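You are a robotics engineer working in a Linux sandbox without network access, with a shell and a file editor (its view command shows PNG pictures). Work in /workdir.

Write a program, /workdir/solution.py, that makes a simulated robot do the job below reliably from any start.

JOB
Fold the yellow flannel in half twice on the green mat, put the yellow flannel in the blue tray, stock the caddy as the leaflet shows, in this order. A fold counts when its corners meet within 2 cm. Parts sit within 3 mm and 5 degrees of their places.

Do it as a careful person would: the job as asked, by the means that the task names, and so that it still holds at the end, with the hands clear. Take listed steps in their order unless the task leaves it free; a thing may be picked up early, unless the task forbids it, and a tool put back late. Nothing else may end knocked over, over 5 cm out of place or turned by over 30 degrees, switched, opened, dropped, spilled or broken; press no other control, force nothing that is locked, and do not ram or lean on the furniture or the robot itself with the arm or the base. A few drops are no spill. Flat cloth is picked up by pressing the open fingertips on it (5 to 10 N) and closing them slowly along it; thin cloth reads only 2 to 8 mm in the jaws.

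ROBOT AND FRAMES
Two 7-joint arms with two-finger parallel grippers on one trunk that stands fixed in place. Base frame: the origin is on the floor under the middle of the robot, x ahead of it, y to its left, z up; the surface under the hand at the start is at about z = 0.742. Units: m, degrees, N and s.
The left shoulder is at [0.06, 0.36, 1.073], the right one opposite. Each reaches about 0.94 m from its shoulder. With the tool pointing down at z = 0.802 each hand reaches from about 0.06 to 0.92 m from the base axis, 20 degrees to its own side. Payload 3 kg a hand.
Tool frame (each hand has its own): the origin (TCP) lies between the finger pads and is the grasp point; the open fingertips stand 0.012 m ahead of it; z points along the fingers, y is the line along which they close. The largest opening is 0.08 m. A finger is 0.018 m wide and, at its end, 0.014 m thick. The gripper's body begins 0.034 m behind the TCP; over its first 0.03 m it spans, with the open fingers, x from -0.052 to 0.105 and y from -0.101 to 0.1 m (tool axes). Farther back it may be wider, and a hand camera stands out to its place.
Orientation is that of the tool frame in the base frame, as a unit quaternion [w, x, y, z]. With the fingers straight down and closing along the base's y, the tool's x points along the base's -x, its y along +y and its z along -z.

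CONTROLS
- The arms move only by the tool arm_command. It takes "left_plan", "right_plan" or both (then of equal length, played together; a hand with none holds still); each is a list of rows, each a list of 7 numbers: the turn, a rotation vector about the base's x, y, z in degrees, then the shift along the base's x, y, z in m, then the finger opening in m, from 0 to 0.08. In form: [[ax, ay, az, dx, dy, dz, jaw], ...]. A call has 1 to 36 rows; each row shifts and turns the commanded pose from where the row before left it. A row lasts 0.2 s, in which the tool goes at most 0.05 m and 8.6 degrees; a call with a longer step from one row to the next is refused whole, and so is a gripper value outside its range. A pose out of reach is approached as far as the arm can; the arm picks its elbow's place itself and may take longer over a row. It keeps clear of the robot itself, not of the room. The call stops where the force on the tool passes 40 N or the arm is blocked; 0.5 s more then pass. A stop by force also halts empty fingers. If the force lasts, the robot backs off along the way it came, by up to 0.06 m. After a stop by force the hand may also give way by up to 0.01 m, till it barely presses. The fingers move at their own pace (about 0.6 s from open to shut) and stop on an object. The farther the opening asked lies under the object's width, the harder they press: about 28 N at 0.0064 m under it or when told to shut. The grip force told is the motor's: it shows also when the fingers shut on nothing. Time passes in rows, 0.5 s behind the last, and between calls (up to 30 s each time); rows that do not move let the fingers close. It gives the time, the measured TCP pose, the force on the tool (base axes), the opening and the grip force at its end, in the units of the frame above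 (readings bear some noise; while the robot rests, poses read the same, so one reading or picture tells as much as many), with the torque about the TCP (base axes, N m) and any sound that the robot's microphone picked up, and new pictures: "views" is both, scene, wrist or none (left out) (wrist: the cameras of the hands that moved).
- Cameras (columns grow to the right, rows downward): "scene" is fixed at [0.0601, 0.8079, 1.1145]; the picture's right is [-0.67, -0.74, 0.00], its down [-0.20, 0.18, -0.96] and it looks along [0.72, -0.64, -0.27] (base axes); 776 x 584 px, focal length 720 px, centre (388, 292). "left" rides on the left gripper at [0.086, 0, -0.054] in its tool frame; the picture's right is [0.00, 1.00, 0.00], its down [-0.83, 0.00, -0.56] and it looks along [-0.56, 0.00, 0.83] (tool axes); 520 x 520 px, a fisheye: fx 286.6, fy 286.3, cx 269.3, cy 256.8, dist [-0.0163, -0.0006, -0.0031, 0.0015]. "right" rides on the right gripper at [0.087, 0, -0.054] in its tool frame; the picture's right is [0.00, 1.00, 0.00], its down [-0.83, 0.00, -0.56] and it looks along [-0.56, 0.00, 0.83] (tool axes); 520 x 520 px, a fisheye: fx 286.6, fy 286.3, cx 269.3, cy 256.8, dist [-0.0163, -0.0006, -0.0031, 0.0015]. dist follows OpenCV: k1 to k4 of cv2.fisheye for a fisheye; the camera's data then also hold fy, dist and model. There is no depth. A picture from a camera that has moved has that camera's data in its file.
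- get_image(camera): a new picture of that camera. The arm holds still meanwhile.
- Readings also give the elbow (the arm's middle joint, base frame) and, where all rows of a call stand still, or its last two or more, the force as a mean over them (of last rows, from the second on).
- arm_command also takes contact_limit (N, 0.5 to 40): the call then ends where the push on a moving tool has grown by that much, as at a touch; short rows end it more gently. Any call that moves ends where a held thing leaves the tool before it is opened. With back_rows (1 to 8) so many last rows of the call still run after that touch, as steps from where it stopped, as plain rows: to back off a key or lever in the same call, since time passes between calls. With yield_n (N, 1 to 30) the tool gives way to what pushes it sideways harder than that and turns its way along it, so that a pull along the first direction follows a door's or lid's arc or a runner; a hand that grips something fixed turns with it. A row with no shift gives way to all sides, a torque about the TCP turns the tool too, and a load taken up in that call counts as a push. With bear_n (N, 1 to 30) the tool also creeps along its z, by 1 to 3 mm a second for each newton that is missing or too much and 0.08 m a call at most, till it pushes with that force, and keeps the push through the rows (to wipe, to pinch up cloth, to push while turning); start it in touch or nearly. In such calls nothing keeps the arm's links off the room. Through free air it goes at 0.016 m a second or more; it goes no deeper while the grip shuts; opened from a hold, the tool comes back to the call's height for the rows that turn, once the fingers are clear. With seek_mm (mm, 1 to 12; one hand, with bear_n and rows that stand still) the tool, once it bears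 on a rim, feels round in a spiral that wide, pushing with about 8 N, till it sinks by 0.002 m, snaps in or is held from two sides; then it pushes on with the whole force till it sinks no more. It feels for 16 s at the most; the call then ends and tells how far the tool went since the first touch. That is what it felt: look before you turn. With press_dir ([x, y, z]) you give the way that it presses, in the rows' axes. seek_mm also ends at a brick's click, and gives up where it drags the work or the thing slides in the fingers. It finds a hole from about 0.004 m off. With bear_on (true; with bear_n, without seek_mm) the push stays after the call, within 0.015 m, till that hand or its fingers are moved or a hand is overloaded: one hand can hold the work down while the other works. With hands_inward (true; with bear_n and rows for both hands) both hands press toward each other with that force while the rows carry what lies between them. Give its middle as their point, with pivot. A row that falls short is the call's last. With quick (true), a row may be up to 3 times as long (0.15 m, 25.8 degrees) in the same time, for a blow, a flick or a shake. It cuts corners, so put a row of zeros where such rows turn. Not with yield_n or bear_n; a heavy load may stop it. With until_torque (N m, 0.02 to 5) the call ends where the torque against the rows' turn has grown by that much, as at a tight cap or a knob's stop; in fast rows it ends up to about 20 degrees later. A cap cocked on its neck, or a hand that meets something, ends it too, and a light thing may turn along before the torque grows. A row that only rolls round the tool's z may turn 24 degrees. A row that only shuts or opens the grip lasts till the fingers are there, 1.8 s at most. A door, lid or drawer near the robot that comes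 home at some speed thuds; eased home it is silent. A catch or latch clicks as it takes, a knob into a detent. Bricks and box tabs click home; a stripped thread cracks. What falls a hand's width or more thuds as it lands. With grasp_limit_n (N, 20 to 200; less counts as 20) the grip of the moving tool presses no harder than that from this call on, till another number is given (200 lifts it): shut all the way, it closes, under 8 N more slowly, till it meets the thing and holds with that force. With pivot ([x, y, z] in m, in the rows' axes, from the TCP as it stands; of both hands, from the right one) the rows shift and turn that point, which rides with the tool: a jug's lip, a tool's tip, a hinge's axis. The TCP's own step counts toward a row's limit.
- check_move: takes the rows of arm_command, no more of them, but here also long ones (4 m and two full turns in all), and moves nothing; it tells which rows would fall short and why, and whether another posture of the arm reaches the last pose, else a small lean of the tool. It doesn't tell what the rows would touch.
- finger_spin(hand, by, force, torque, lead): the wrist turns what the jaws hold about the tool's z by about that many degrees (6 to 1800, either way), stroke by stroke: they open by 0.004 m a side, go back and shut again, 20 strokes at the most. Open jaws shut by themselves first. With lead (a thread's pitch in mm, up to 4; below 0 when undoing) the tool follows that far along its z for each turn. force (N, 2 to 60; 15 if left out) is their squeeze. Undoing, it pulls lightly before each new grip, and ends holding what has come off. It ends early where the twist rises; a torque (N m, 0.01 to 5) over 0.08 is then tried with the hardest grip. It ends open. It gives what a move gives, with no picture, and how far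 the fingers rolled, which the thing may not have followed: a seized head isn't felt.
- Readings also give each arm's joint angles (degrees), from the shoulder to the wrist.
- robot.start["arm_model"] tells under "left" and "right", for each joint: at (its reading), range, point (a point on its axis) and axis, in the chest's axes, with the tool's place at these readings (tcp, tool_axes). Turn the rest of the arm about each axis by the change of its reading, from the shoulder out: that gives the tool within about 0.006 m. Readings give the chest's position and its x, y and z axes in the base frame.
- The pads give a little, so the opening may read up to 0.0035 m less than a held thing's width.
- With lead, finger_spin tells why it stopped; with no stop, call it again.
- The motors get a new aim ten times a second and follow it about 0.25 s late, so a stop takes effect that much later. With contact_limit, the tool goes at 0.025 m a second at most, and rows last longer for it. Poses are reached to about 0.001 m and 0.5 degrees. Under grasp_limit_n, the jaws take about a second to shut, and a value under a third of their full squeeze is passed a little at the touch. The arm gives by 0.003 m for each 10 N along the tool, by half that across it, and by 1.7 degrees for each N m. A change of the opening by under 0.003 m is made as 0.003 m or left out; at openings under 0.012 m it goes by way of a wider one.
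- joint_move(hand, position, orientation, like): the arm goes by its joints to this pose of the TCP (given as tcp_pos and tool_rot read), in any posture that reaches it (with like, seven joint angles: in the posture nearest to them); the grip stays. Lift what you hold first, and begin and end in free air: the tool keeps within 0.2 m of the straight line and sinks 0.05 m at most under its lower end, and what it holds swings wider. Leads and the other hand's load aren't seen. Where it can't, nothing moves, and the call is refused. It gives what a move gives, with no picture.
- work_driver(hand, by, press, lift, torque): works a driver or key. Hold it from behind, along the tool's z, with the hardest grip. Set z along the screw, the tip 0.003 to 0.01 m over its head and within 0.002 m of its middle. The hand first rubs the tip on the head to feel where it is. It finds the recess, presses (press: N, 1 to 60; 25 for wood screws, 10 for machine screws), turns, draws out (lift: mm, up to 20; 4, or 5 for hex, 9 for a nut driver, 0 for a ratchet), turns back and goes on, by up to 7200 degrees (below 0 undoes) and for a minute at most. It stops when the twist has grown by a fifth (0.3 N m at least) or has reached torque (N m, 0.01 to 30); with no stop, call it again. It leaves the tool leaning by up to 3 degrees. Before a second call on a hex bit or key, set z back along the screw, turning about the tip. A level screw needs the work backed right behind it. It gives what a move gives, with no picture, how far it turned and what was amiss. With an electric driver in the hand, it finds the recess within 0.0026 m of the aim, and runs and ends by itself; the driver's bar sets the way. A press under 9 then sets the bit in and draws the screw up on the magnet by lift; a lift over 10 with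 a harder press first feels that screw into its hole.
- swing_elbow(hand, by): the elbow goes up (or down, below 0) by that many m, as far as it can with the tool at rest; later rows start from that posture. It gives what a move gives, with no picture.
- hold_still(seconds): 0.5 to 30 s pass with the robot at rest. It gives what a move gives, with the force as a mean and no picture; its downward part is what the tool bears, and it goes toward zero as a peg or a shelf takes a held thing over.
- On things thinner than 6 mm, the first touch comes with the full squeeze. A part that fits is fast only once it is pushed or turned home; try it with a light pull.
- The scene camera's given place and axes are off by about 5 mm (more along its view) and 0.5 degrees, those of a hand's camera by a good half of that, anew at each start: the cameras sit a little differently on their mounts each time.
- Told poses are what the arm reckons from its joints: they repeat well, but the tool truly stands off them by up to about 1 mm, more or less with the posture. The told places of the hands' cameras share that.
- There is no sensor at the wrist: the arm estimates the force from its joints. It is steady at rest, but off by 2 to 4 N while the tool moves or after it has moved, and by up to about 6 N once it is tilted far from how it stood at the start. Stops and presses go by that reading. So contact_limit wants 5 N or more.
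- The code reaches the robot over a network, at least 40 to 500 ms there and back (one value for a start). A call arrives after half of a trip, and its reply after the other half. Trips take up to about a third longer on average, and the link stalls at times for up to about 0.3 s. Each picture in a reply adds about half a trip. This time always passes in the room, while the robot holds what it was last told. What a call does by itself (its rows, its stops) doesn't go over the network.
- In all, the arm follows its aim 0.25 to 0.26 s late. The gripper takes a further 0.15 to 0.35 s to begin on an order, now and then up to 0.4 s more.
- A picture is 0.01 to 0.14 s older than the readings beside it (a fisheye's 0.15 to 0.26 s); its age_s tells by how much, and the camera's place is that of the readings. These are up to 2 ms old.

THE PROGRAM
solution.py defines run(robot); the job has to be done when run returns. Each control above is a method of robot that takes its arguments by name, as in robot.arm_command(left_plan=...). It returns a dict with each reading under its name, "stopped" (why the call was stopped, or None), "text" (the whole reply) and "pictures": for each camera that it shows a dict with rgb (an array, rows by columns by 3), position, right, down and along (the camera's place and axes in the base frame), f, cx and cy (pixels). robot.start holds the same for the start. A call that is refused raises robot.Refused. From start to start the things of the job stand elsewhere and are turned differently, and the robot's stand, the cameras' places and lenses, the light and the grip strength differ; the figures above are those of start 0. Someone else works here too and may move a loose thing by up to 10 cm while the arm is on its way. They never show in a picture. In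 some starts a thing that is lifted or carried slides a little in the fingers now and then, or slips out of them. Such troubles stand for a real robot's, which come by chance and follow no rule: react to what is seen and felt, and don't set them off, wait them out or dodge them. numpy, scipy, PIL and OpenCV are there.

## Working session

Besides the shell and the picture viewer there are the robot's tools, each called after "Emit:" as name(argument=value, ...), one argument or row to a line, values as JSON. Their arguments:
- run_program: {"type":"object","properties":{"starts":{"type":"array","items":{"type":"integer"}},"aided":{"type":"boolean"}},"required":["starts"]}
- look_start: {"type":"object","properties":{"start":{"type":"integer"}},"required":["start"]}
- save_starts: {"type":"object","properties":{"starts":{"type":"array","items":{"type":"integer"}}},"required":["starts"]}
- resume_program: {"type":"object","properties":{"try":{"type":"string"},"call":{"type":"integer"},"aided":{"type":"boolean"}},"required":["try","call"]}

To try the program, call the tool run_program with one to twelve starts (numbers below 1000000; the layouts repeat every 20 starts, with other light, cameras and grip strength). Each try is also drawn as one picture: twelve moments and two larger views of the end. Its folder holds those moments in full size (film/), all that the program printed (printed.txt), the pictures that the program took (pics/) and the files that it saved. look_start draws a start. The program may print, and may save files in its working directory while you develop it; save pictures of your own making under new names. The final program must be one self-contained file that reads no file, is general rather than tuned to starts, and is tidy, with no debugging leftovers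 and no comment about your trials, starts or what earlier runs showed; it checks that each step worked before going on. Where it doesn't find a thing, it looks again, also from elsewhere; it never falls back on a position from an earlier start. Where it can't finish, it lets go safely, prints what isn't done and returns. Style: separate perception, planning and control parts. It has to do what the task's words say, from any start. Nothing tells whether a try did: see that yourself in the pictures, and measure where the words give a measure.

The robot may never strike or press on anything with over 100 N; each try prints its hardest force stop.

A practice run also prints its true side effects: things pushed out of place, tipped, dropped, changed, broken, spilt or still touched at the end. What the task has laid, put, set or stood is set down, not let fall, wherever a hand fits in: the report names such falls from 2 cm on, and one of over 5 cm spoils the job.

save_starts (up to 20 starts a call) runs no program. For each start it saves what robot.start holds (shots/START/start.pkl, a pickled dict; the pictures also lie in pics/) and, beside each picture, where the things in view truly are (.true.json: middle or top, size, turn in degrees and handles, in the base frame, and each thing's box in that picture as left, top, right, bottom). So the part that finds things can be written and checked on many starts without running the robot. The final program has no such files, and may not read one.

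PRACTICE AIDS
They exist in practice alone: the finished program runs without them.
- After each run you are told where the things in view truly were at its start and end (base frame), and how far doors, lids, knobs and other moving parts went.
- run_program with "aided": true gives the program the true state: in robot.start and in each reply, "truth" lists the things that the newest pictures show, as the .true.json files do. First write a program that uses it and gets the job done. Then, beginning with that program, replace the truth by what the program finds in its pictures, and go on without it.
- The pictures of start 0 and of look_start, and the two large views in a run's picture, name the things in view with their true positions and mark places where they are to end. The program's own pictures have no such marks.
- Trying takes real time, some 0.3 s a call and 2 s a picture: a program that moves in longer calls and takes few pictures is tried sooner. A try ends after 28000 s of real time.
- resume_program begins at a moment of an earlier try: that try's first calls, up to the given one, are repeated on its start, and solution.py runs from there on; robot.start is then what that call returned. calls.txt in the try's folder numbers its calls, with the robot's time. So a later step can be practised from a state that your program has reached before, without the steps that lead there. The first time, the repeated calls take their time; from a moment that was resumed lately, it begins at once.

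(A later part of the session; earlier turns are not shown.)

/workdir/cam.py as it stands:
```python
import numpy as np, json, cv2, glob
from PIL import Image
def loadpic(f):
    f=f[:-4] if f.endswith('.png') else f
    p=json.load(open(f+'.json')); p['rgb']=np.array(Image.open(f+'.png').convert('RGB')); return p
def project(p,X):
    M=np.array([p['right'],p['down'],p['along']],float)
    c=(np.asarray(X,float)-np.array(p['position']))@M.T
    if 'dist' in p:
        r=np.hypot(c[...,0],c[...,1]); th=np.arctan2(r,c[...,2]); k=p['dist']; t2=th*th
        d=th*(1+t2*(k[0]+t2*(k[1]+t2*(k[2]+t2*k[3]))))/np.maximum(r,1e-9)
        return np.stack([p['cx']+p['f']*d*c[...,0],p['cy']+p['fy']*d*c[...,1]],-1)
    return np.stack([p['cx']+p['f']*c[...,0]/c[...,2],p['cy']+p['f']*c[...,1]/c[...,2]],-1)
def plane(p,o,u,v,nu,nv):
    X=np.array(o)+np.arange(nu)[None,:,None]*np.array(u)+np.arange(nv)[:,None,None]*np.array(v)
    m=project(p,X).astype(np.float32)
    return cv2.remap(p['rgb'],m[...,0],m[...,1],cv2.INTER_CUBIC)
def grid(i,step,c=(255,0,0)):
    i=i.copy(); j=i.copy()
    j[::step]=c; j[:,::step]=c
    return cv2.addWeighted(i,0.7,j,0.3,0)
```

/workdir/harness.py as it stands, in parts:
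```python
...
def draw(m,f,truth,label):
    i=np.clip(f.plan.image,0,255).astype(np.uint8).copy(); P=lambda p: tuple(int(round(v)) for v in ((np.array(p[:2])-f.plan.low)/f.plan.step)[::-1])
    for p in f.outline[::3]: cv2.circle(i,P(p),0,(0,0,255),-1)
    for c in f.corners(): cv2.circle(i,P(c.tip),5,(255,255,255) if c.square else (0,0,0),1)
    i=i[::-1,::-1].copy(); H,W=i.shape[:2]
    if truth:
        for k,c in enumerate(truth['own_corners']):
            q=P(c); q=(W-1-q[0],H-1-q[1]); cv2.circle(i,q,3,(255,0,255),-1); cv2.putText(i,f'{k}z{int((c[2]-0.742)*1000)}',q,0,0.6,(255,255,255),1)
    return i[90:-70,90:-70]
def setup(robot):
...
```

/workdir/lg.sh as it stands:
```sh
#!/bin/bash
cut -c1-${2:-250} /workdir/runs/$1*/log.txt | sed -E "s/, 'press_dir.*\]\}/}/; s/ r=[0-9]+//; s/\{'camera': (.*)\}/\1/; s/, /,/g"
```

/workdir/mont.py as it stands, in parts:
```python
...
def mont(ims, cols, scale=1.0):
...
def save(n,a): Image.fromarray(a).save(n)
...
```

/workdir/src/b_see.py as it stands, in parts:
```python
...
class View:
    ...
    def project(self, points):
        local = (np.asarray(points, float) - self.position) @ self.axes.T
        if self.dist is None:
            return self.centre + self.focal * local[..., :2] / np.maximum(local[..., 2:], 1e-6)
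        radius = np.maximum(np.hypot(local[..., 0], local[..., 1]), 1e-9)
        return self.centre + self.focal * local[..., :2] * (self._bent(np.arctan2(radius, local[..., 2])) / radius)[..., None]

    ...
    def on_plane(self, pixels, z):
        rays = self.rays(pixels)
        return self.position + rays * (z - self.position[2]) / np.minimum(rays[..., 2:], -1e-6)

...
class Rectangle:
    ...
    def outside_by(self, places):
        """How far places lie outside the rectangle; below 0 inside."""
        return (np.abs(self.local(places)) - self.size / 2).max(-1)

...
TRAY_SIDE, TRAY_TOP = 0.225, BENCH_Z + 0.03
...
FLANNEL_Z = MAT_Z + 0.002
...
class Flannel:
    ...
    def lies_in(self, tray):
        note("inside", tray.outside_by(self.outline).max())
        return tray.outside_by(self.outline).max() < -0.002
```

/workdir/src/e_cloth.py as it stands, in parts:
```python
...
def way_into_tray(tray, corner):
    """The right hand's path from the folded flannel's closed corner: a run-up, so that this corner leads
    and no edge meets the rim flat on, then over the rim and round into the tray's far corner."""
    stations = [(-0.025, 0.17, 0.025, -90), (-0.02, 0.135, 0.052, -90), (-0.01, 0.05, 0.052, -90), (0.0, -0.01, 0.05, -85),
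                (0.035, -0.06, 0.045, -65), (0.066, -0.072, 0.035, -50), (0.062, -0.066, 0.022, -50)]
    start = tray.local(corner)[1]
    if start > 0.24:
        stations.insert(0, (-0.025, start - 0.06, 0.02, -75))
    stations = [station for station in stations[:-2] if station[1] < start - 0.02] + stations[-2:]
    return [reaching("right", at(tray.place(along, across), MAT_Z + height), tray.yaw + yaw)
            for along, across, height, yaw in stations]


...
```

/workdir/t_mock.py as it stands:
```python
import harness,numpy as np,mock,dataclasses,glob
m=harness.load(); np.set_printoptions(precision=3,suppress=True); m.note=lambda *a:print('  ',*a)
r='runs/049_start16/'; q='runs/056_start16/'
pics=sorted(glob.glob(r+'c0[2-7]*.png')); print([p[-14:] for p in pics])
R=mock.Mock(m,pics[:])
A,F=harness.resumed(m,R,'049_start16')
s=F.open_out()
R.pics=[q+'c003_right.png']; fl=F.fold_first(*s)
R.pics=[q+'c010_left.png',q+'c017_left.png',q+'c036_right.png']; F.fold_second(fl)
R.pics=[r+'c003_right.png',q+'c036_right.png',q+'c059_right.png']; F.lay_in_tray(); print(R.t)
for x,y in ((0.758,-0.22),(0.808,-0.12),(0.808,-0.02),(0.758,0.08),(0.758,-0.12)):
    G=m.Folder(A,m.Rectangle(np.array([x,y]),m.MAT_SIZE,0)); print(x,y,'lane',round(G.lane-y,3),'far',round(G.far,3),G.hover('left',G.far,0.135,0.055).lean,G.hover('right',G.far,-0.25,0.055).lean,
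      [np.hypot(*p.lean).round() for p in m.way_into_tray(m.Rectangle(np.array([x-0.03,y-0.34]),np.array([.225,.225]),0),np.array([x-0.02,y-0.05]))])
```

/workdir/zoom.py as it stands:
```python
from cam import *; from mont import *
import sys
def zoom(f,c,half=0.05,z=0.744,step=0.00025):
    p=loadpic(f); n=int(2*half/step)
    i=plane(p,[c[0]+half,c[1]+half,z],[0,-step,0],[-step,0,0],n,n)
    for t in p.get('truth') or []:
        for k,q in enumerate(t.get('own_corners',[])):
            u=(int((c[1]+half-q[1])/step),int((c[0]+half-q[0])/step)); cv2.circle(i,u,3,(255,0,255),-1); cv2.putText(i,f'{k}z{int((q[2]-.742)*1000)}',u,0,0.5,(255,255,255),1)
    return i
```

```bash
cd /workdir; python3 - <<'E'
s=open('/workdir/src/b_see.py').read()
s=s.replace('''        note("inside", tray.outside_by(self.outline).max())
        return tray.outside_by(self.outline).max() < -0.002
''','''        """Whether all of the flannel shows within the tray's rim."""
        pixels = self.view.project(np.column_stack([self.outline, np.full(len(self.outline), FLANNEL_Z)]))
        note("inside", tray.outside_by(self.view.on_plane(pixels, TRAY_TOP)[:, :2]).max())
        return tray.outside_by(self.view.on_plane(pixels, TRAY_TOP)[:, :2]).max() < 0
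''')
open('/workdir/src/b_see.py','w').write(s)
s=open('/workdir/src/e_cloth.py').read()
s=s.replace("(0.035, -0.06, 0.045, -65), (0.066, -0.072, 0.035, -50), (0.062, -0.066, 0.022, -50)]","(0.032, -0.06, 0.045, -65), (0.059, -0.075, 0.035, -50), (0.054, -0.07, 0.022, -50)]")
open('/workdir/src/e_cloth.py','w').write(s)
E
python3 t_mock.py | tail -n 8; sed -i 's/return i\[90:-70,90:-70\]/return i[90:-70,90:-130]/' harness.py
cat > solution.py <<'E'
import sys; sys.path.insert(0,'/workdir')
import harness
def run(robot): harness.run(robot)
E
```

```text
   box [0.169 0.168] -9.063591003417969 1.0819890734309225 0.9575059354810189
   inside -0.02115042169020666
181.69999999999996
0.758 -0.22 lane 0.006 far 0.235 [ 18.842 -11.356] [0. 0.] [np.float64(0.0), np.float64(0.0), np.float64(0.0), np.float64(0.0), np.float64(0.0), np.float64(0.0), np.float64(0.0), np.float64(0.0)]
0.808 -0.12 lane 0.003 far 0.235 [20.136 -8.861] [0. 0.] [np.float64(0.0), np.float64(0.0), np.float64(0.0), np.float64(0.0), np.float64(0.0), np.float64(0.0), np.float64(4.0), np.float64(2.0)]
0.808 -0.02 lane -0.035 far 0.26 [20.772 -7.247] [5.986 0.41 ] [np.float64(0.0), np.float64(0.0), np.float64(0.0), np.float64(0.0), np.float64(0.0), np.float64(0.0), np.float64(0.0), np.float64(0.0)]
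0.758 0.08 lane -0.035 far 0.265 [0. 0.] [0. 0.] [np.float64(0.0), np.float64(0.0), np.float64(0.0), np.float64(0.0), np.float64(0.0), np.float64(0.0), np.float64(0.0), np.float64(0.0)]
0.758 -0.12 lane -0.035 far 0.265 [17.879 -8.963] [0. 0.] [np.float64(0.0), np.float64(0.0), np.float64(0.0), np.float64(0.0), np.float64(0.0), np.float64(0.0), np.float64(0.0), np.float64(0.0)]
```

Emit:
run_program(
  starts=[7,17,5,6,9,10,12,14,18,0,15,2],
  aided=true,
)

```text
start 7: the program ran to its end; ended at 333 s after 165 calls; force stops 0; side effects: none; picture: runs/057_start7/film.png
truly, at the start (base frame, m): yellow flannel middle [0.751, -0.152, 0.761], its own corners [[0.78, -0.047, 0.743], [0.808, -0.159, 0.743], [0.64, -0.212, 0.744], [0.755, -0.175, 0.782]], 24% lying open; green mat top [0.808, -0.12, 0.742], turned -90.0 degrees; tray top [0.778, -0.46, 0.744], turned -90.0 degrees; polishing caddy middle [0.823, 0.228, 0.756], turned -77.0 degrees; polish bottle middle [0.628, 0.389, 0.783], turned -106.0 degrees; large felt bob middle [0.646, 0.148, 0.771], turned 20.0 degrees; small felt bob middle [0.944, 0.241, 0.773], turned 164.0 degrees; compound bar middle [0.711, 0.234, 0.767], turned -72.0 degrees; compound bar middle [0.801, 0.442, 0.767], turned -80.0 degrees; compound bar middle [0.625, 0.231, 0.767], turned 88.0 degrees
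truly, at the end (base frame, m): yellow flannel middle [0.792, -0.46, 0.751], its own corners [[0.776, -0.392, 0.747], [0.739, -0.37, 0.747], [0.728, -0.368, 0.745], [0.724, -0.382, 0.745]], 25% lying open; green mat top [0.808, -0.12, 0.742], turned -90.0 degrees; tray top [0.778, -0.46, 0.744], turned -90.0 degrees; polishing caddy middle [0.823, 0.228, 0.756], turned -77.0 degrees; polish bottle middle [0.628, 0.389, 0.783], turned -106.0 degrees; large felt bob middle [0.646, 0.148, 0.771], turned 20.0 degrees; small felt bob middle [0.944, 0.241, 0.773], turned 164.0 degrees; compound bar middle [0.711, 0.234, 0.767], turned -72.0 degrees; compound bar middle [0.801, 0.442, 0.767], turned -80.0 degrees; compound bar middle [0.625, 0.231, 0.767], turned 88.0 degrees; blue tray middle [0.778, -0.46, 0.755], turned -90.0 degrees

start 17: the program ran to its end; ended at 525 s after 261 calls; force stops 0; side effects: none; picture: runs/057_start17/film.png
truly, at the start (base frame, m): yellow flannel middle [0.725, -0.003, 0.762], its own corners [[0.748, 0.111, 0.743], [0.765, -0.02, 0.744], [0.655, -0.112, 0.743], [0.722, -0.035, 0.79]], 22% lying open; green mat top [0.808, -0.02, 0.742], turned -90.0 degrees; tray top [0.778, -0.36, 0.744], turned -90.0 degrees; polishing caddy middle [0.848, 0.315, 0.756], turned -90.0 degrees; polish bottle middle [0.695, 0.213, 0.783], turned -130.0 degrees; large felt bob middle [0.627, 0.394, 0.771], turned 10.0 degrees; small felt bob middle [0.633, 0.268, 0.773], turned -6.0 degrees; compound bar middle [0.737, 0.423, 0.767], turned 62.0 degrees; compound bar middle [0.649, 0.538, 0.767], turned -84.0 degrees; compound bar middle [0.956, 0.318, 0.767], turned -178.0 degrees; blue tray middle [0.778, -0.36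, 0.755], turned -90.0 degrees
truly, at the end (base frame, m): yellow flannel middle [0.818, -0.084, 0.754], its own corners [[0.913, -0.15, 0.749], [0.651, -0.13, 0.743], [0.916, -0.171, 0.748], [0.909, 0.056, 0.743]], 34% lying open; green mat top [0.808, -0.02, 0.742], turned -90.0 degrees; tray top [0.778, -0.36, 0.744], turned -90.0 degrees; polishing caddy middle [0.848, 0.315, 0.756], turned -90.0 degrees; polish bottle middle [0.695, 0.213, 0.783], turned -130.0 degrees; large felt bob middle [0.627, 0.394, 0.771], turned 10.0 degrees; small felt bob middle [0.633, 0.268, 0.773], turned -6.0 degrees; compound bar middle [0.737, 0.423, 0.767], turned 62.0 degrees; compound bar middle [0.649, 0.538, 0.767], turned -84.0 degrees; compound bar middle [0.956, 0.318, 0.767], turned -178.0 degrees; blue tray middle [0.778, -0.36, 0.755], turned -90.0 degrees
EXC Trouble('the flannel does not come open') at call 261

start 5: the program ran to its end; ended at 270 s after 150 calls; force stops 1, the hardest at 40 N; side effects: none; picture: runs/057_start5/film.png
truly, at the start (base frame, m): yellow flannel middle [0.768, -0.149, 0.762], its own corners [[0.803, -0.043, 0.743], [0.824, -0.162, 0.743], [0.669, -0.216, 0.743], [0.761, -0.183, 0.783]], 24% lying open; green mat top [0.758, -0.12, 0.742], turned -90.0 degrees; tray top [0.728, -0.46, 0.744], turned -90.0 degrees; polishing caddy middle [0.815, 0.106, 0.758], turned -121.0 degrees; polish bottle middle [0.667, 0.193, 0.783], turned -28.0 degrees; large felt bob middle [0.683, 0.304, 0.771], turned -78.0 degrees; small felt bob middle [0.566, 0.4, 0.773], turned -152.0 degrees; compound bar middle [0.734, 0.403, 0.767], turned -173.0 degrees; compound bar middle [0.575, 0.253, 0.767], turned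 65.0 degrees; compound bar middle [0.602, 0.14, 0.767], turned 20.0 degrees; blue tray middle [0.728, -0.46, 0.755], turned -90.0 degrees
truly, at the end (base frame, m): yellow flannel middle [0.737, -0.454, 0.748], its own corners [[0.686, -0.359, 0.746], [0.686, -0.371, 0.751], [0.68, -0.363, 0.749], [0.682, -0.36, 0.747]], 26% lying open; green mat top [0.758, -0.12, 0.742], turned -90.0 degrees; tray top [0.728, -0.46, 0.744], turned -90.0 degrees; polishing caddy middle [0.815, 0.106, 0.758], turned -121.0 degrees; polish bottle middle [0.667, 0.193, 0.783], turned -28.0 degrees; large felt bob middle [0.683, 0.304, 0.771], turned -78.0 degrees; small felt bob middle [0.566, 0.4, 0.773], turned -152.0 degrees; compound bar middle [0.734, 0.403, 0.767], turned -173.0 degrees; compound bar middle [0.575, 0.253, 0.767], turned 65.0 degrees; compound bar middle [0.602, 0.14, 0.767], turned 20.0 degrees; blue tray middle [0.728, -0.46, 0.755], turned -90.0 degrees

start 6: the program ran to its end; ended at 265 s after 129 calls; force stops 1, the hardest at 40 N; side effects: none; picture: runs/057_start6/film.png
truly, at the start (base frame, m): yellow flannel middle [0.763, 0.037, 0.759], its own corners [[0.737, 0.154, 0.743], [0.808, 0.077, 0.743], [0.722, -0.068, 0.743], [0.803, 0.034, 0.751]], 21% lying open; green mat top [0.758, 0.08, 0.742], turned -90.0 degrees; tray top [0.728, -0.26, 0.744], turned -90.0 degrees; polishing caddy middle [0.863, 0.469, 0.756], turned -61.0 degrees; polish bottle middle [0.674, 0.347, 0.783], turned -98.0 degrees; large felt bob middle [0.665, 0.49, 0.771], turned 175.0 degrees; small felt bob middle [0.654, 0.575, 0.773], turned -39.0 degrees; compound bar middle [0.667, 0.411, 0.767], turned 46.0 degrees; compound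 bar middle [0.576, 0.382, 0.767], turned -2.0 degrees; compound bar middle [0.593, 0.453, 0.767], turned -92.0 degrees
truly, at the end (base frame, m): yellow flannel middle [0.736, -0.257, 0.75], its own corners [[0.686, -0.166, 0.747], [0.679, -0.173, 0.753], [0.685, -0.16, 0.749], [0.682, -0.169, 0.749]], 25% lying open; green mat top [0.758, 0.08, 0.742], turned -90.0 degrees; tray top [0.728, -0.26, 0.744], turned -90.0 degrees; polishing caddy middle [0.863, 0.469, 0.756], turned -61.0 degrees; polish bottle middle [0.674, 0.347, 0.783], turned -98.0 degrees; large felt bob middle [0.665, 0.49, 0.771], turned 175.0 degrees; small felt bob middle [0.654, 0.575, 0.773], turned -39.0 degrees; compound bar middle [0.667, 0.411, 0.767], turned 46.0 degrees; compound bar middle [0.576, 0.382, 0.767], turned -2.0 degrees; compound bar middle [0.593, 0.453, 0.767], turned -92.0 degrees; blue tray middle [0.728, -0.26, 0.755], turned -90.0 degrees

start 9: the program ran to its end; ended at 367 s after 188 calls; force stops 0; side effects: none; picture: runs/057_start9/film.png
truly, at the start (base frame, m): yellow flannel middle [0.804, -0.111, 0.761], its own corners [[0.767, -0.013, 0.743], [0.846, -0.083, 0.748], [0.761, -0.23, 0.743], [0.828, -0.108, 0.769]], 22% lying open; green mat top [0.758, -0.12, 0.742], turned -90.0 degrees; tray top [0.728, -0.46, 0.744], turned -90.0 degrees; polishing caddy middle [0.865, 0.307, 0.756], turned 137.0 degrees; polish bottle middle [0.698, 0.15, 0.783], turned -174.0 degrees; large felt bob middle [0.644, 0.367, 0.771], turned -99.0 degrees; small felt bob middle [0.592, 0.27, 0.773], turned -1.0 degrees; compound bar middle [0.631, 0.188, 0.767], turned -30.0 degrees; compound bar middle [0.692, 0.265, 0.767], turned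 -49.0 degrees; compound bar middle [0.569, 0.176, 0.767], turned -173.0 degrees; blue tray middle [0.728, -0.46, 0.755], turned -90.0 degrees
truly, at the end (base frame, m): yellow flannel middle [0.661, -0.098, 0.748], its own corners [[0.599, -0.016, 0.743], [0.566, -0.027, 0.744], [0.565, -0.057, 0.75], [0.599, -0.027, 0.743]], 28% lying open; green mat top [0.758, -0.12, 0.742], turned -90.0 degrees; tray top [0.728, -0.46, 0.744], turned -90.0 degrees; polishing caddy middle [0.865, 0.307, 0.756], turned 137.0 degrees; polish bottle middle [0.698, 0.15, 0.783], turned -174.0 degrees; large felt bob middle [0.644, 0.367, 0.771], turned -99.0 degrees; small felt bob middle [0.592, 0.27, 0.773], turned -1.0 degrees; compound bar middle [0.631, 0.188, 0.767], turned -30.0 degrees; compound bar middle [0.692, 0.265, 0.767], turned -49.0 degrees; compound bar middle [0.569, 0.176, 0.767], turned -173.0 degrees; blue tray middle [0.728, -0.46, 0.755], turned -90.0 degrees
EXC Trouble("the second fold's corners do not meet") at call 188

start 10: the program ran to its end; ended at 295 s after 161 calls; force stops 0; side effects: none; picture: runs/057_start10/film.png
truly, at the start (base frame, m): yellow flannel middle [0.809, -0.165, 0.759], its own corners [[0.791, -0.049, 0.743], [0.863, -0.125, 0.743], [0.768, -0.283, 0.743], [0.779, -0.192, 0.782]], 26% lying open; green mat top [0.758, -0.12, 0.742], turned -90.0 degrees; tray top [0.728, -0.46, 0.744], turned -90.0 degrees; polishing caddy middle [0.81, 0.317, 0.756], turned 110.0 degrees; polish bottle middle [0.765, 0.164, 0.783], turned -71.0 degrees; large felt bob middle [0.643, 0.415, 0.771], turned 8.0 degrees; small felt bob middle [0.667, 0.209, 0.773], turned 162.0 degrees; compound bar middle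 [0.565, 0.288, 0.767], turned -24.0 degrees; compound bar middle [0.668, 0.324, 0.767], turned -33.0 degrees; compound bar middle [0.696, 0.155, 0.767], turned -161.0 degrees
truly, at the end (base frame, m): yellow flannel middle [0.737, -0.457, 0.75], its own corners [[0.688, -0.365, 0.745], [0.68, -0.37, 0.753], [0.677, -0.368, 0.746], [0.677, -0.371, 0.745]], 25% lying open; green mat top [0.758, -0.12, 0.742], turned -90.0 degrees; tray top [0.728, -0.46, 0.744], turned -90.0 degrees; polishing caddy middle [0.81, 0.317, 0.756], turned 110.0 degrees; polish bottle middle [0.765, 0.164, 0.783], turned -71.0 degrees; large felt bob middle [0.643, 0.415, 0.771], turned 8.0 degrees; small felt bob middle [0.667, 0.209, 0.773], turned 162.0 degrees; compound bar middle [0.565, 0.288, 0.767], turned -24.0 degrees; compound bar middle [0.668, 0.324, 0.767], turned -33.0 degrees; compound bar middle [0.696, 0.155, 0.767], turned -161.0 degrees; blue tray middle [0.728, -0.46, 0.755], turned -90.0 degrees

start 12: the program ran to its end; ended at 288 s after 139 calls; force stops 0; side effects: none; picture: runs/057_start12/film.png
truly, at the start (base frame, m): yellow flannel middle [0.698, 0.011, 0.764], its own corners [[0.687, 0.113, 0.743], [0.742, 0.02, 0.743], [0.613, -0.076, 0.743], [0.706, -0.007, 0.792]], 21% lying open; green mat top [0.758, 0.08, 0.742], turned -90.0 degrees; tray top [0.728, -0.26, 0.744], turned -90.0 degrees; polishing caddy middle [0.882, 0.484, 0.756], turned 73.0 degrees; polish bottle middle [0.741, 0.308, 0.784], turned 144.0 degrees; large felt bob middle [0.662, 0.407, 0.771], turned 70.0 degrees; small felt bob middle [0.738, 0.459, 0.773], turned 70.0 degrees; compound bar middle [0.594, 0.477, 0.767], turned 7.0 degrees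; compound bar middle [0.645, 0.544, 0.767], turned -6.0 degrees; compound bar middle [0.657, 0.34, 0.767], turned 149.0 degrees; blue tray middle [0.728, -0.26, 0.755], turned -90.0 degrees
truly, at the end (base frame, m): yellow flannel middle [0.741, -0.259, 0.753], its own corners [[0.693, -0.168, 0.746], [0.688, -0.176, 0.755], [0.696, -0.159, 0.75], [0.69, -0.165, 0.748]], 25% lying open; green mat top [0.758, 0.08, 0.742], turned -90.0 degrees; tray top [0.728, -0.26, 0.744], turned -90.0 degrees; polishing caddy middle [0.882, 0.484, 0.756], turned 73.0 degrees; polish bottle middle [0.741, 0.308, 0.784], turned 144.0 degrees; large felt bob middle [0.662, 0.407, 0.771], turned 70.0 degrees; small felt bob middle [0.738, 0.459, 0.773], turned 70.0 degrees; compound bar middle [0.594, 0.477, 0.767], turned 7.0 degrees; compound bar middle [0.645, 0.544, 0.767], turned -6.0 degrees; compound bar middle [0.657, 0.34, 0.767], turned 149.0 degrees; blue tray middle [0.728, -0.26, 0.755], turned -90.0 degrees

start 14: the program ran to its end; ended at 425 s after 217 calls; force stops 0; side effects: none; picture: runs/057_start14/film.png
truly, at the start (base frame, m): yellow flannel middle [0.741, -0.093, 0.762], its own corners [[0.75, 0.027, 0.743], [0.796, -0.071, 0.743], [0.662, -0.182, 0.745], [0.743, -0.116, 0.799]], 23% lying open; green mat top [0.758, -0.12, 0.742], turned -90.0 degrees; tray top [0.728, -0.46, 0.744], turned -90.0 degrees; polishing caddy middle [0.826, 0.248, 0.756], turned 9.0 degrees; polish bottle middle [0.678, 0.217, 0.783], turned 109.0 degrees; large felt bob middle [0.595, 0.292, 0.771], turned -173.0 degrees; small felt bob middle [0.669, 0.391, 0.773], turned 149.0 degrees; compound bar middle [0.662, 0.29, 0.767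], turned 62.0 degrees; compound bar middle [0.672, 0.143, 0.767], turned -72.0 degrees; compound bar middle [0.611, 0.104, 0.768], turned 12.0 degrees; blue tray middle [0.728, -0.46, 0.755], turned -90.0 degrees
truly, at the end (base frame, m): yellow flannel middle [0.743, -0.453, 0.752], its own corners [[0.692, -0.365, 0.745], [0.689, -0.358, 0.751], [0.694, -0.359, 0.761], [0.734, -0.405, 0.746]], 25% lying open; green mat top [0.758, -0.12, 0.742], turned -90.0 degrees; tray top [0.728, -0.46, 0.744], turned -90.0 degrees; polishing caddy middle [0.826, 0.248, 0.756], turned 9.0 degrees; polish bottle middle [0.678, 0.217, 0.783], turned 109.0 degrees; large felt bob middle [0.595, 0.292, 0.771], turned -173.0 degrees; small felt bob middle [0.669, 0.391, 0.773], turned 149.0 degrees; compound bar middle [0.662, 0.29, 0.767], turned 62.0 degrees; compound bar middle [0.672, 0.143, 0.767], turned -72.0 degrees; compound bar middle [0.611, 0.104, 0.768], turned 12.0 degrees; blue tray middle [0.728, -0.46, 0.755], turned -90.0 degrees

start 18: the program ran to its end; ended at 396 s after 203 calls; force stops 0; side effects: none; picture: runs/057_start18/film.png
truly, at the start (base frame, m): yellow flannel middle [0.767, -0.02, 0.76], its own corners [[0.727, 0.087, 0.743], [0.807, 0.013, 0.743], [0.715, -0.131, 0.745], [0.785, -0.064, 0.77]], 23% lying open; green mat top [0.758, 0.03, 0.742], turned -90.0 degrees; tray top [0.728, -0.31, 0.744], turned -90.0 degrees; polishing caddy middle [0.846, 0.4, 0.756], turned -158.0 degrees; polish bottle middle [0.618, 0.456, 0.783], turned 155.0 degrees; large felt bob middle [0.672, 0.578, 0.771], turned 160.0 degrees; small felt bob middle [0.789, 0.572, 0.773], turned -174.0 degrees; compound bar middle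 [0.79, 0.255, 0.769], turned -63.0 degrees; compound bar middle [0.599, 0.284, 0.767], turned 57.0 degrees; compound bar middle [0.676, 0.341, 0.767], turned -95.0 degrees; blue tray middle [0.728, -0.31, 0.755], turned -90.0 degrees
truly, at the end (base frame, m): yellow flannel middle [0.65, 0.056, 0.747], its own corners [[0.574, 0.12, 0.756], [0.581, 0.132, 0.747], [0.581, 0.136, 0.743], [0.576, 0.117, 0.764]], 27% lying open; green mat top [0.758, 0.03, 0.742], turned -90.0 degrees; tray top [0.728, -0.31, 0.744], turned -90.0 degrees; polishing caddy middle [0.846, 0.4, 0.756], turned -158.0 degrees; polish bottle middle [0.618, 0.456, 0.783], turned 155.0 degrees; large felt bob middle [0.672, 0.578, 0.771], turned 160.0 degrees; small felt bob middle [0.789, 0.572, 0.773], turned -174.0 degrees; compound bar middle [0.79, 0.255, 0.769], turned -63.0 degrees; compound bar middle [0.599, 0.284, 0.767], turned 57.0 degrees; compound bar middle [0.676, 0.341, 0.767], turned -95.0 degrees; blue tray middle [0.728, -0.31, 0.755], turned -90.0 degrees
EXC Trouble('the left hand fell short of [0.754 0.128 0.826]') at call 203

start 0: the program ran to its end; ended at 267 s after 129 calls; force stops 0; side effects: none; picture: runs/057_start0/film.png
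truly, at the start (base frame, m): yellow flannel middle [0.716, -0.055, 0.763], its own corners [[0.7, 0.059, 0.743], [0.766, -0.032, 0.745], [0.677, -0.169, 0.743], [0.727, -0.04, 0.784]], 20% lying open; green mat top [0.758, -0.02, 0.742], turned -90.0 degrees; tray top [0.728, -0.36, 0.744], turned -90.0 degrees; polishing caddy middle [0.847, 0.21, 0.758], turned 90.0 degrees; polish bottle middle [0.674, 0.305, 0.783], turned -44.0 degrees; large felt bob middle [0.567, 0.485, 0.771], turned -173.0 degrees; small felt bob middle [0.702, 0.447, 0.773], turned -116.0 degrees; compound bar middle [0.615, 0.239, 0.767], turned 113.0 degrees; compound bar middle [0.631, 0.386, 0.767], turned 55.0 degrees; compound bar middle [0.752, 0.365, 0.767], turned 10.0 degrees; blue tray middle [0.728, -0.36, 0.755], turned -90.0 degrees
truly, at the end (base frame, m): yellow flannel middle [0.74, -0.361, 0.752], its own corners [[0.694, -0.265, 0.745], [0.689, -0.273, 0.751], [0.691, -0.266, 0.749], [0.687, -0.273, 0.746]], 25% lying open; green mat top [0.758, -0.02, 0.742], turned -90.0 degrees; tray top [0.728, -0.36, 0.744], turned -90.0 degrees; polishing caddy middle [0.847, 0.21, 0.758], turned 90.0 degrees; polish bottle middle [0.674, 0.305, 0.783], turned -44.0 degrees; large felt bob middle [0.567, 0.485, 0.771], turned -173.0 degrees; small felt bob middle [0.702, 0.447, 0.773], turned -116.0 degrees; compound bar middle [0.615, 0.239, 0.767], turned 113.0 degrees; compound bar middle [0.631, 0.386, 0.767], turned 55.0 degrees; compound bar middle [0.752, 0.365, 0.767], turned 10.0 degrees; blue tray middle [0.728, -0.36, 0.755], turned -90.0 degrees

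start 15: the program ran to its end; ended at 324 s after 163 calls; force stops 0; side effects: none; picture: runs/057_start15/film.png
truly, at the start (base frame, m): yellow flannel middle [0.724, -0.11, 0.762], its own corners [[0.686, -0.009, 0.743], [0.768, -0.091, 0.743], [0.675, -0.209, 0.743], [0.736, -0.141, 0.774]], 22% lying open; green mat top [0.758, -0.07, 0.742], turned -90.0 degrees; tray top [0.728, -0.41, 0.744], turned -90.0 degrees; polishing caddy middle [0.813, 0.183, 0.757], turned 38.0 degrees; polish bottle middle [0.63, 0.37, 0.783], turned -131.0 degrees; large felt bob middle [0.732, 0.488, 0.771], turned -16.0 degrees; small felt bob middle [0.587, 0.226, 0.773], turned 48.0 degrees; compound bar middle [0.654, 0.175, 0.767], turned -123.0 degrees; compound bar middle [0.805, 0.33, 0.767], turned 127.0 degrees; compound bar middle [0.736, 0.368, 0.767], turned 28.0 degrees; blue tray middle [0.728, -0.41, 0.755], turned -90.0 degrees
truly, at the end (base frame, m): yellow flannel middle [0.664, -0.05, 0.747], its own corners [[0.59, 0.013, 0.743], [0.577, 0.029, 0.743], [0.579, 0.026, 0.745], [0.59, 0.003, 0.743]], 27% lying open; green mat top [0.758, -0.07, 0.742], turned -90.0 degrees; tray top [0.728, -0.41, 0.744], turned -90.0 degrees; polishing caddy middle [0.813, 0.183, 0.757], turned 38.0 degrees; polish bottle middle [0.63, 0.37, 0.783], turned -131.0 degrees; large felt bob middle [0.732, 0.488, 0.771], turned -16.0 degrees; small felt bob middle [0.587, 0.226, 0.773], turned 48.0 degrees; compound bar middle [0.654, 0.175, 0.767], turned -123.0 degrees; compound bar middle [0.805, 0.33, 0.767], turned 127.0 degrees; compound bar middle [0.736, 0.368, 0.767], turned 28.0 degrees; blue tray middle [0.728, -0.41, 0.755],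 turned -90.0 degrees
EXC Trouble("the second fold's corners do not meet") at call 163

start 2: the program ran to its end; ended at 381 s after 178 calls; force stops 0; side effects: none; picture: runs/057_start2/film.png
truly, at the start (base frame, m): yellow flannel middle [0.753, -0.175, 0.76], its own corners [[0.768, -0.07, 0.743], [0.799, -0.175, 0.743], [0.661, -0.215, 0.743], [0.739, -0.171, 0.786]], 22% lying open; green mat top [0.758, -0.12, 0.742], turned -90.0 degrees; tray top [0.728, -0.46, 0.744], turned -90.0 degrees; polishing caddy middle [0.839, 0.196, 0.756], turned 87.0 degrees; polish bottle middle [0.731, 0.328, 0.783], turned -99.0 degrees; large felt bob middle [0.713, 0.167, 0.771], turned 60.0 degrees; small felt bob middle [0.732, 0.258, 0.773], turned -14.0 degrees; compound bar middle [0.579, 0.157, 0.767], turned 73.0 degrees; compound bar middle [0.674, 0.448, 0.767], turned 170.0 degrees; compound bar middle [0.624, 0.242, 0.767], turned 163.0 degrees; blue tray middle [0.728, -0.46, 0.755], turned -90.0 degrees
truly, at the end (base frame, m): yellow flannel middle [0.729, -0.151, 0.745], its own corners [[0.59, 0.011, 0.745], [0.574, -0.297, 0.743], [0.792, -0.312, 0.746], [0.814, 0.001, 0.745]], 83% lying open; green mat top [0.758, -0.12, 0.742], turned -90.0 degrees; tray top [0.728, -0.46, 0.744], turned -90.0 degrees; polishing caddy middle [0.839, 0.196, 0.756], turned 87.0 degrees; polish bottle middle [0.731, 0.328, 0.783], turned -99.0 degrees; large felt bob middle [0.713, 0.167, 0.771], turned 60.0 degrees; small felt bob middle [0.732, 0.258, 0.773], turned -14.0 degrees; compound bar middle [0.579, 0.157, 0.767], turned 73.0 degrees; compound bar middle [0.674, 0.448, 0.767], turned 170.0 degrees; compound bar middle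 [0.624, 0.242, 0.767], turned 163.0 degrees; blue tray middle [0.728, -0.46, 0.755], turned -90.0 degrees
EXC Trouble('the flannel does not come open') at call 178
```

```bash
cd /workdir; python3 sm.py 057 '^(?!sheet|diagonal|side|pair|mat)'
```

```text
start0 | open 0.215 | open 0.779 | open 0.893 | FIRST | #87 [1, -2, -3] [-1, -1, 2] | box [0.166, 0.322] -0.502 1.020 0.955 | SECOND | #113 12mm [[6,-2,-3],[-3,-5,2],[0,8,1],[-3,-2,-2]] | box [0.166, 0.168] 1.293 1.063 0.956 | TRAY | #129 11mm [[4,4,-3],[-1,-4,3],[1,3,1],[-3,-4,-2]] | box [0.162, 0.164] -18.435 1.011 0.950 | inside -0.019
start10 | open 0.288 | check right hand would fall short: row 1, 2, 3, 4 (row 1: the arm woul | check right hand would fall short: row 1, 2, 3, 4 (row 1: the arm woul | check right hand would fall short: row 1, 2, 3, 4 (row 1: the arm woul | trouble the arms find no way | open 0.294 | open 0.726 | open 0.922 | FIRST | #118 [-1, -5, -6] [2, -1, -1] | box [0.166, 0.322] -0.187 1.020 0.953 | SECOND | #145 14mm [[6,-6,-2],[-2,0,5],[-1,7,-2],[-4,-2,-1]] | box [0.171, 0.166] -0.007 1.076 0.947 | TRAY | #161 12mm [[7,4,-2],[0,-2,6],[-3,1,-1],[-3,-3,-2]] | box [0.166, 0.162] -11.669 1.023 0.948 | inside -0.024
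start12 | open 0.228 | open 0.719 | open 0.885 | FIRST | #84 [0, -3, -5] [1, -1, -1] | box [0.166, 0.323] 0.196 1.016 0.948 | pinch False | SECOND | #123 22mm [[3,-9,-2],[-5,-6,7],[2,13,-1],[-2,4,-2]] | box [0.174, 0.165] 0.375 1.095 0.953 | TRAY | #139 19mm [[1,-1,-4],[-4,-9,5],[4,8,0],[-2,2,-2]] | box [0.169, 0.167] -18.302 1.052 0.930 | inside -0.017
start14 | open 0.235 | open 0.331 | open 0.353 | check right hand would fall short: row 2 (row 2: the arm would meet th | open 0.64 | open 0.882 | open 0.881 | FIRST | #172 [-1, -1, 9] [-1, -4, 1] | box [0.168, 0.325] 0.0 1.007 0.927 | SECOND | #201 67mm [[-8,3,-5],[-17,12,-1],[-13,12,9],[39,-25,-4]] | box [0.171, 0.167] 3.820 1.088 0.951 | TRAY | #217 65mm [[-10,7,-6],[-13,14,0],[-8,13,10],[32,-33,-5]] | box [0.169, 0.162] -16.328 1.045 0.955 | inside -0.015
start15 | open 0.242 | check right hand would fall short: row 1, 2, 3, 4 (row 1: the arm woul | check right hand would fall short: row 1, 2, 3, 4 (row 1: the arm woul | check right hand would fall short: row 2, 3, 4 (row 2: the arm would m | trouble the arms find no way | open 0.424 | open 0.620 | open 0.824 | open 0.897 | FIRST | #132 [0, -1, -2] [0, -3, 2] | box [0.167, 0.321] -0.189 1.023 0.955 | SECOND | #159 29mm [[6,-5,0],[-7,11,0],[-5,8,2],[6,-15,0]] | box [0.172, 0.180] 2.860 1.121 0.905 | redo the second fold's corners do not meet | Folder(arms, mat).fold_and_stow() | 
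start17 | open 0.231 | open 0.324 | open 0.465 | open 0.414 | open 0.504 | open 0.359 | pinch False | redo the flannel does not come open | Folder(arms, mat).fold_and_stow() | 
start18 | open 0.254 | open 0.460 | check right hand would fall short: row 1, 2, 3, 4 (row 1: the arm woul | check right hand would fall short: row 2, 3, 4 (row 2: the arm would m | open 0.353 | open 0.667 | open 0.870 | open 0.883 | FIRST | #176 [-1, -7, -7] [5, -11, 3] | box [0.169, 0.325] -0.000 1.015 0.926 | redo the left hand fell short of [0.754 0.128 0.826] | Folder(arms, mat).fold_and_stow() | for hand in HANDS}) | 
start2 | open 0.234 | open 0.610 | pinch False | trouble a pinch came up empty | open 0.612 | [79 carry>move>head_for STOP stopped in row 5 (right hand): the held thi] | trouble stopped in row 5 (right hand): the held thing left the tool; t | open 0.257 | open 0.461 | open 0.844 | redo the flannel does not come open | Folder(arms, mat).fold_and_stow() | 
start5 | open 0.258 | pinch False | [51 lay_from_heap>take>pinch STOP stopped in row 7 (left hand): the held thin] | pinch False | open 0.782 | open 0.898 | FIRST | #106 [1, -7, -2] [2, -2, -2] | box [0.166, 0.323] -0.189 1.022 0.953 | SECOND | #133 8mm [[4,-2,-3],[1,-3,3],[-2,3,0],[-2,1,-2]] | box [0.168, 0.168] 2.469 1.072 0.948 | [143 fold_and_stow>lay_in_tray>squeeze_corner STOP stopped in row 3 (right hand): the force on] | TRAY | #150 13mm [[3,4,-2],[3,-8,3],[-3,0,1],[-1,3,-1]] | box [0.163, 0.166] -15.019 1.040 0.958 | inside -0.018
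start6 | open 0.238 | open 0.625 | open 0.880 | FIRST | #82 [-1, 0, 2] [1, -3, -1] | box [0.166, 0.323] 0.180 1.013 0.944 | SECOND | #112 19mm [[3,-4,-2],[-5,-7,3],[3,10,-2],[0,1,0]] | box [0.165, 0.168] 0.076 1.058 0.957 | [122 fold_and_stow>lay_in_tray>squeeze_corner STOP stopped in row 6 (right hand): the force on] | TRAY | #129 14mm [[3,1,-3],[-4,-6,3],[2,7,-1],[-1,-2,-1]] | box [0.165, 0.165] -13.489 1.030 0.943 | inside -0.017
start7 | open 0.264 | open 0.469 | open 0.735 | open 0.858 | FIRST | #123 [0, -5, -2] [0, -2, -6] | box [0.166, 0.321] -0.200 1.008 0.945 | SECOND | #149 51mm [[32,-15,5],[-5,7,0],[-12,11,-3],[-13,-3,-3]] | box [0.169, 0.176] -0.000 1.082 0.908 | TRAY | #165 53mm [[34,-14,1],[-3,8,1],[-14,10,-1],[-18,-4,-1]] | box [0.167, 0.166] -8.575 1.037 0.938 | inside -0.020
start9 | open 0.254 | open 0.352 | [93 lay_from_heap>take>pinch STOP stopped in row 7 (right hand): the held thi] | pinch False | open 0.636 | open 0.844 | open 0.879 | FIRST | #144 [0, -3, 7] [-1, -3, 1] | box [0.165, 0.324] 0.192 1.017 0.953 | pinch False | SECOND | #184 53mm [[17,16,-2],[-16,5,-1],[-17,-25,5],[17,5,-2]] | box [0.182, 0.169] 3.174 1.154 0.937 | redo the second fold's corners do not meet | Folder(arms, mat).fold_and_stow() | 
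```

```bash
cd /workdir; cat > st.py <<'E'
"""Zoomed views of given calls: run cols size half start:call ..."""
from zoom import *
import glob,sys
run,cols,S,half=sys.argv[1],int(sys.argv[2]),int(sys.argv[3]),float(sys.argv[4]); ims=[]
for spec in sys.argv[5:]:
    s,ns=spec.split(':')
    for n in ns.split(','):
        raw=n.endswith('r'); n=int(n.rstrip('r'))
        f=glob.glob(f'runs/{run}_start{s}/c{n:03d}_*.png')[0]; p=loadpic(f)
        t=[t for t in p['truth'] or [] if t['name']=='yellow flannel']
        i=cv2.resize(np.array(Image.open(f)),(S,S),interpolation=cv2.INTER_AREA) if raw or not t else zoom(f,t[0]['centre'],half,0.746,2*half/S*0.99999)
        i=np.ascontiguousarray(i[:S,:S]); cv2.putText(i,f'{s}:{n}',(5,22),0,0.7,(255,0,255),2); ims.append(i)
save('v/a.png',mont(ims,cols,1))
E
python3 st.py 057 5 300 0.11 0:113 5:133 6:112 10:145 12:123 7:149 14:201 15:159 9:184 7:165; for s in 7 14 15 9 18 12; do echo == $s; sed -n '/STAGE first/,$p' runs/057_start$s/log.txt | grep -E "look t|shows|False" | sed -E "s/ r=[0-9]+//; s/\{'camera': (.*)\}/\1/; s/, /,/g; s/\] .*look t=/]/" | head -7; done
```

```text
== 7
[123] 'right'  [[0.63,0.039,0.749],[0.628,-0.275,0.745],[0.628,-0.28,0.743],[0.63,0.037,0.743]] 0.5
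[130] 'left'  [[0.628,0.034,0.747],[0.628,-0.272,0.745],[0.628,-0.28,0.743],[0.63,0.037,0.743]] 0.51
[137] 'left'  [[0.62,0.025,0.749],[0.619,-0.259,0.745],[0.618,-0.266,0.743],[0.62,0.024,0.743]] 0.47
mat shows -0.2500797
[149] 'right'  [[0.678,-0.041,0.751],[0.641,-0.019,0.746],[0.634,-0.015,0.743],[0.633,-0.029,0.743]] 0.26
[152] 'right'  [[0.678,-0.041,0.751],[0.641,-0.019,0.746],[0.634,-0.015,0.743],[0.633,-0.029,0.743]] 0.26
[155] 'right'  [[0.678,-0.041,0.751],[0.641,-0.019,0.746],[0.634,-0.015,0.743],[0.633,-0.029,0.743]] 0.26
== 14
[172] 'right'  [[0.58,0.007,0.744],[0.582,-0.31,0.743],[0.581,-0.311,0.752],[0.579,0.003,0.745]] 0.5
[179] 'left'  [[0.581,0.007,0.744],[0.582,-0.31,0.744],[0.581,-0.309,0.752],[0.58,-0.001,0.745]] 0.5
[189] 'left'  [[0.569,-0.009,0.744],[0.575,-0.3,0.745],[0.572,-0.297,0.752],[0.57,-0.014,0.745]] 0.48
mat shows -0.36135495
[201] 'right'  [[0.586,-0.032,0.743],[0.577,-0.023,0.747],[0.581,-0.023,0.757],[0.633,-0.06,0.744]] 0.26
[204] 'right'  [[0.586,-0.032,0.743],[0.577,-0.023,0.747],[0.581,-0.023,0.757],[0.633,-0.06,0.744]] 0.26
[207] 'right'  [[0.586,-0.032,0.743],[0.577,-0.023,0.747],[0.581,-0.023,0.757],[0.633,-0.06,0.744]] 0.26
== 15
[132] 'right'  [[0.578,0.054,0.743],[0.578,-0.265,0.743],[0.578,-0.264,0.745],[0.578,0.051,0.745]] 0.51
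[139] 'left'  [[0.579,0.054,0.743],[0.578,-0.265,0.743],[0.578,-0.261,0.745],[0.578,0.046,0.746]] 0.51
[147] 'left'  [[0.568,0.038,0.743],[0.57,-0.25,0.743],[0.569,-0.249,0.745],[0.57,0.036,0.745]] 0.48
mat shows -0.33005965
[159] 'right'  [[0.59,0.013,0.743],[0.577,0.029,0.743],[0.579,0.026,0.745],[0.59,0.003,0.743]] 0.27
== 9
[144] 'right'  [[0.579,0.004,0.746],[0.581,-0.312,0.743],[0.581,-0.315,0.75],[0.578,0.001,0.747]] 0.5
[151] 'left'  [[0.579,0.004,0.747],[0.581,-0.312,0.743],[0.58,-0.312,0.75],[0.578,-0.003,0.747]] 0.5
pinch False
[164] 'left'  [[0.567,-0.012,0.746],[0.581,-0.312,0.743],[0.58,-0.312,0.75],[0.57,-0.014,0.747]] 0.5
[172] 'left'  [[0.557,-0.03,0.747],[0.581,-0.312,0.743],[0.58,-0.312,0.75],[0.559,-0.032,0.748]] 0.48
mat shows -0.35742477
[184] 'right'  [[0.599,-0.016,0.743],[0.566,-0.027,0.744],[0.565,-0.057,0.75],[0.599,-0.027,0.743]] 0.28
== 18
[176] 'right'  [[0.579,-0.165,0.743],[0.584,0.142,0.754],[0.579,0.153,0.751],[0.58,-0.158,0.75]] 0.5
[183] 'left'  [[0.579,-0.165,0.743],[0.586,0.14,0.756],[0.581,0.151,0.755],[0.58,-0.154,0.751]] 0.5
[190] 'left'  [[0.566,-0.147,0.743],[0.577,0.131,0.753],[0.571,0.142,0.751],[0.568,-0.14,0.75]] 0.47
mat shows -0.33831513
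== 12
[84] 'right'  [[0.578,0.203,0.744],[0.578,-0.112,0.748],[0.578,-0.115,0.743],[0.579,0.202,0.743]] 0.5
[91] 'left'  [[0.576,0.2,0.743],[0.578,-0.109,0.747],[0.578,-0.115,0.743],[0.579,0.202,0.743]] 0.5
pinch False
[103] 'left'  [[0.576,0.199,0.744],[0.571,-0.1,0.747],[0.569,-0.103,0.743],[0.579,0.202,0.743]] 0.5
[111] 'left'  [[0.568,0.189,0.744],[0.57,-0.098,0.747],[0.568,-0.101,0.743],[0.569,0.187,0.743]] 0.48
mat shows -0.33258185
[123] 'right'  [[0.586,0.161,0.743],[0.578,0.164,0.752],[0.585,0.183,0.744],[0.581,0.174,0.743]] 0.25
```

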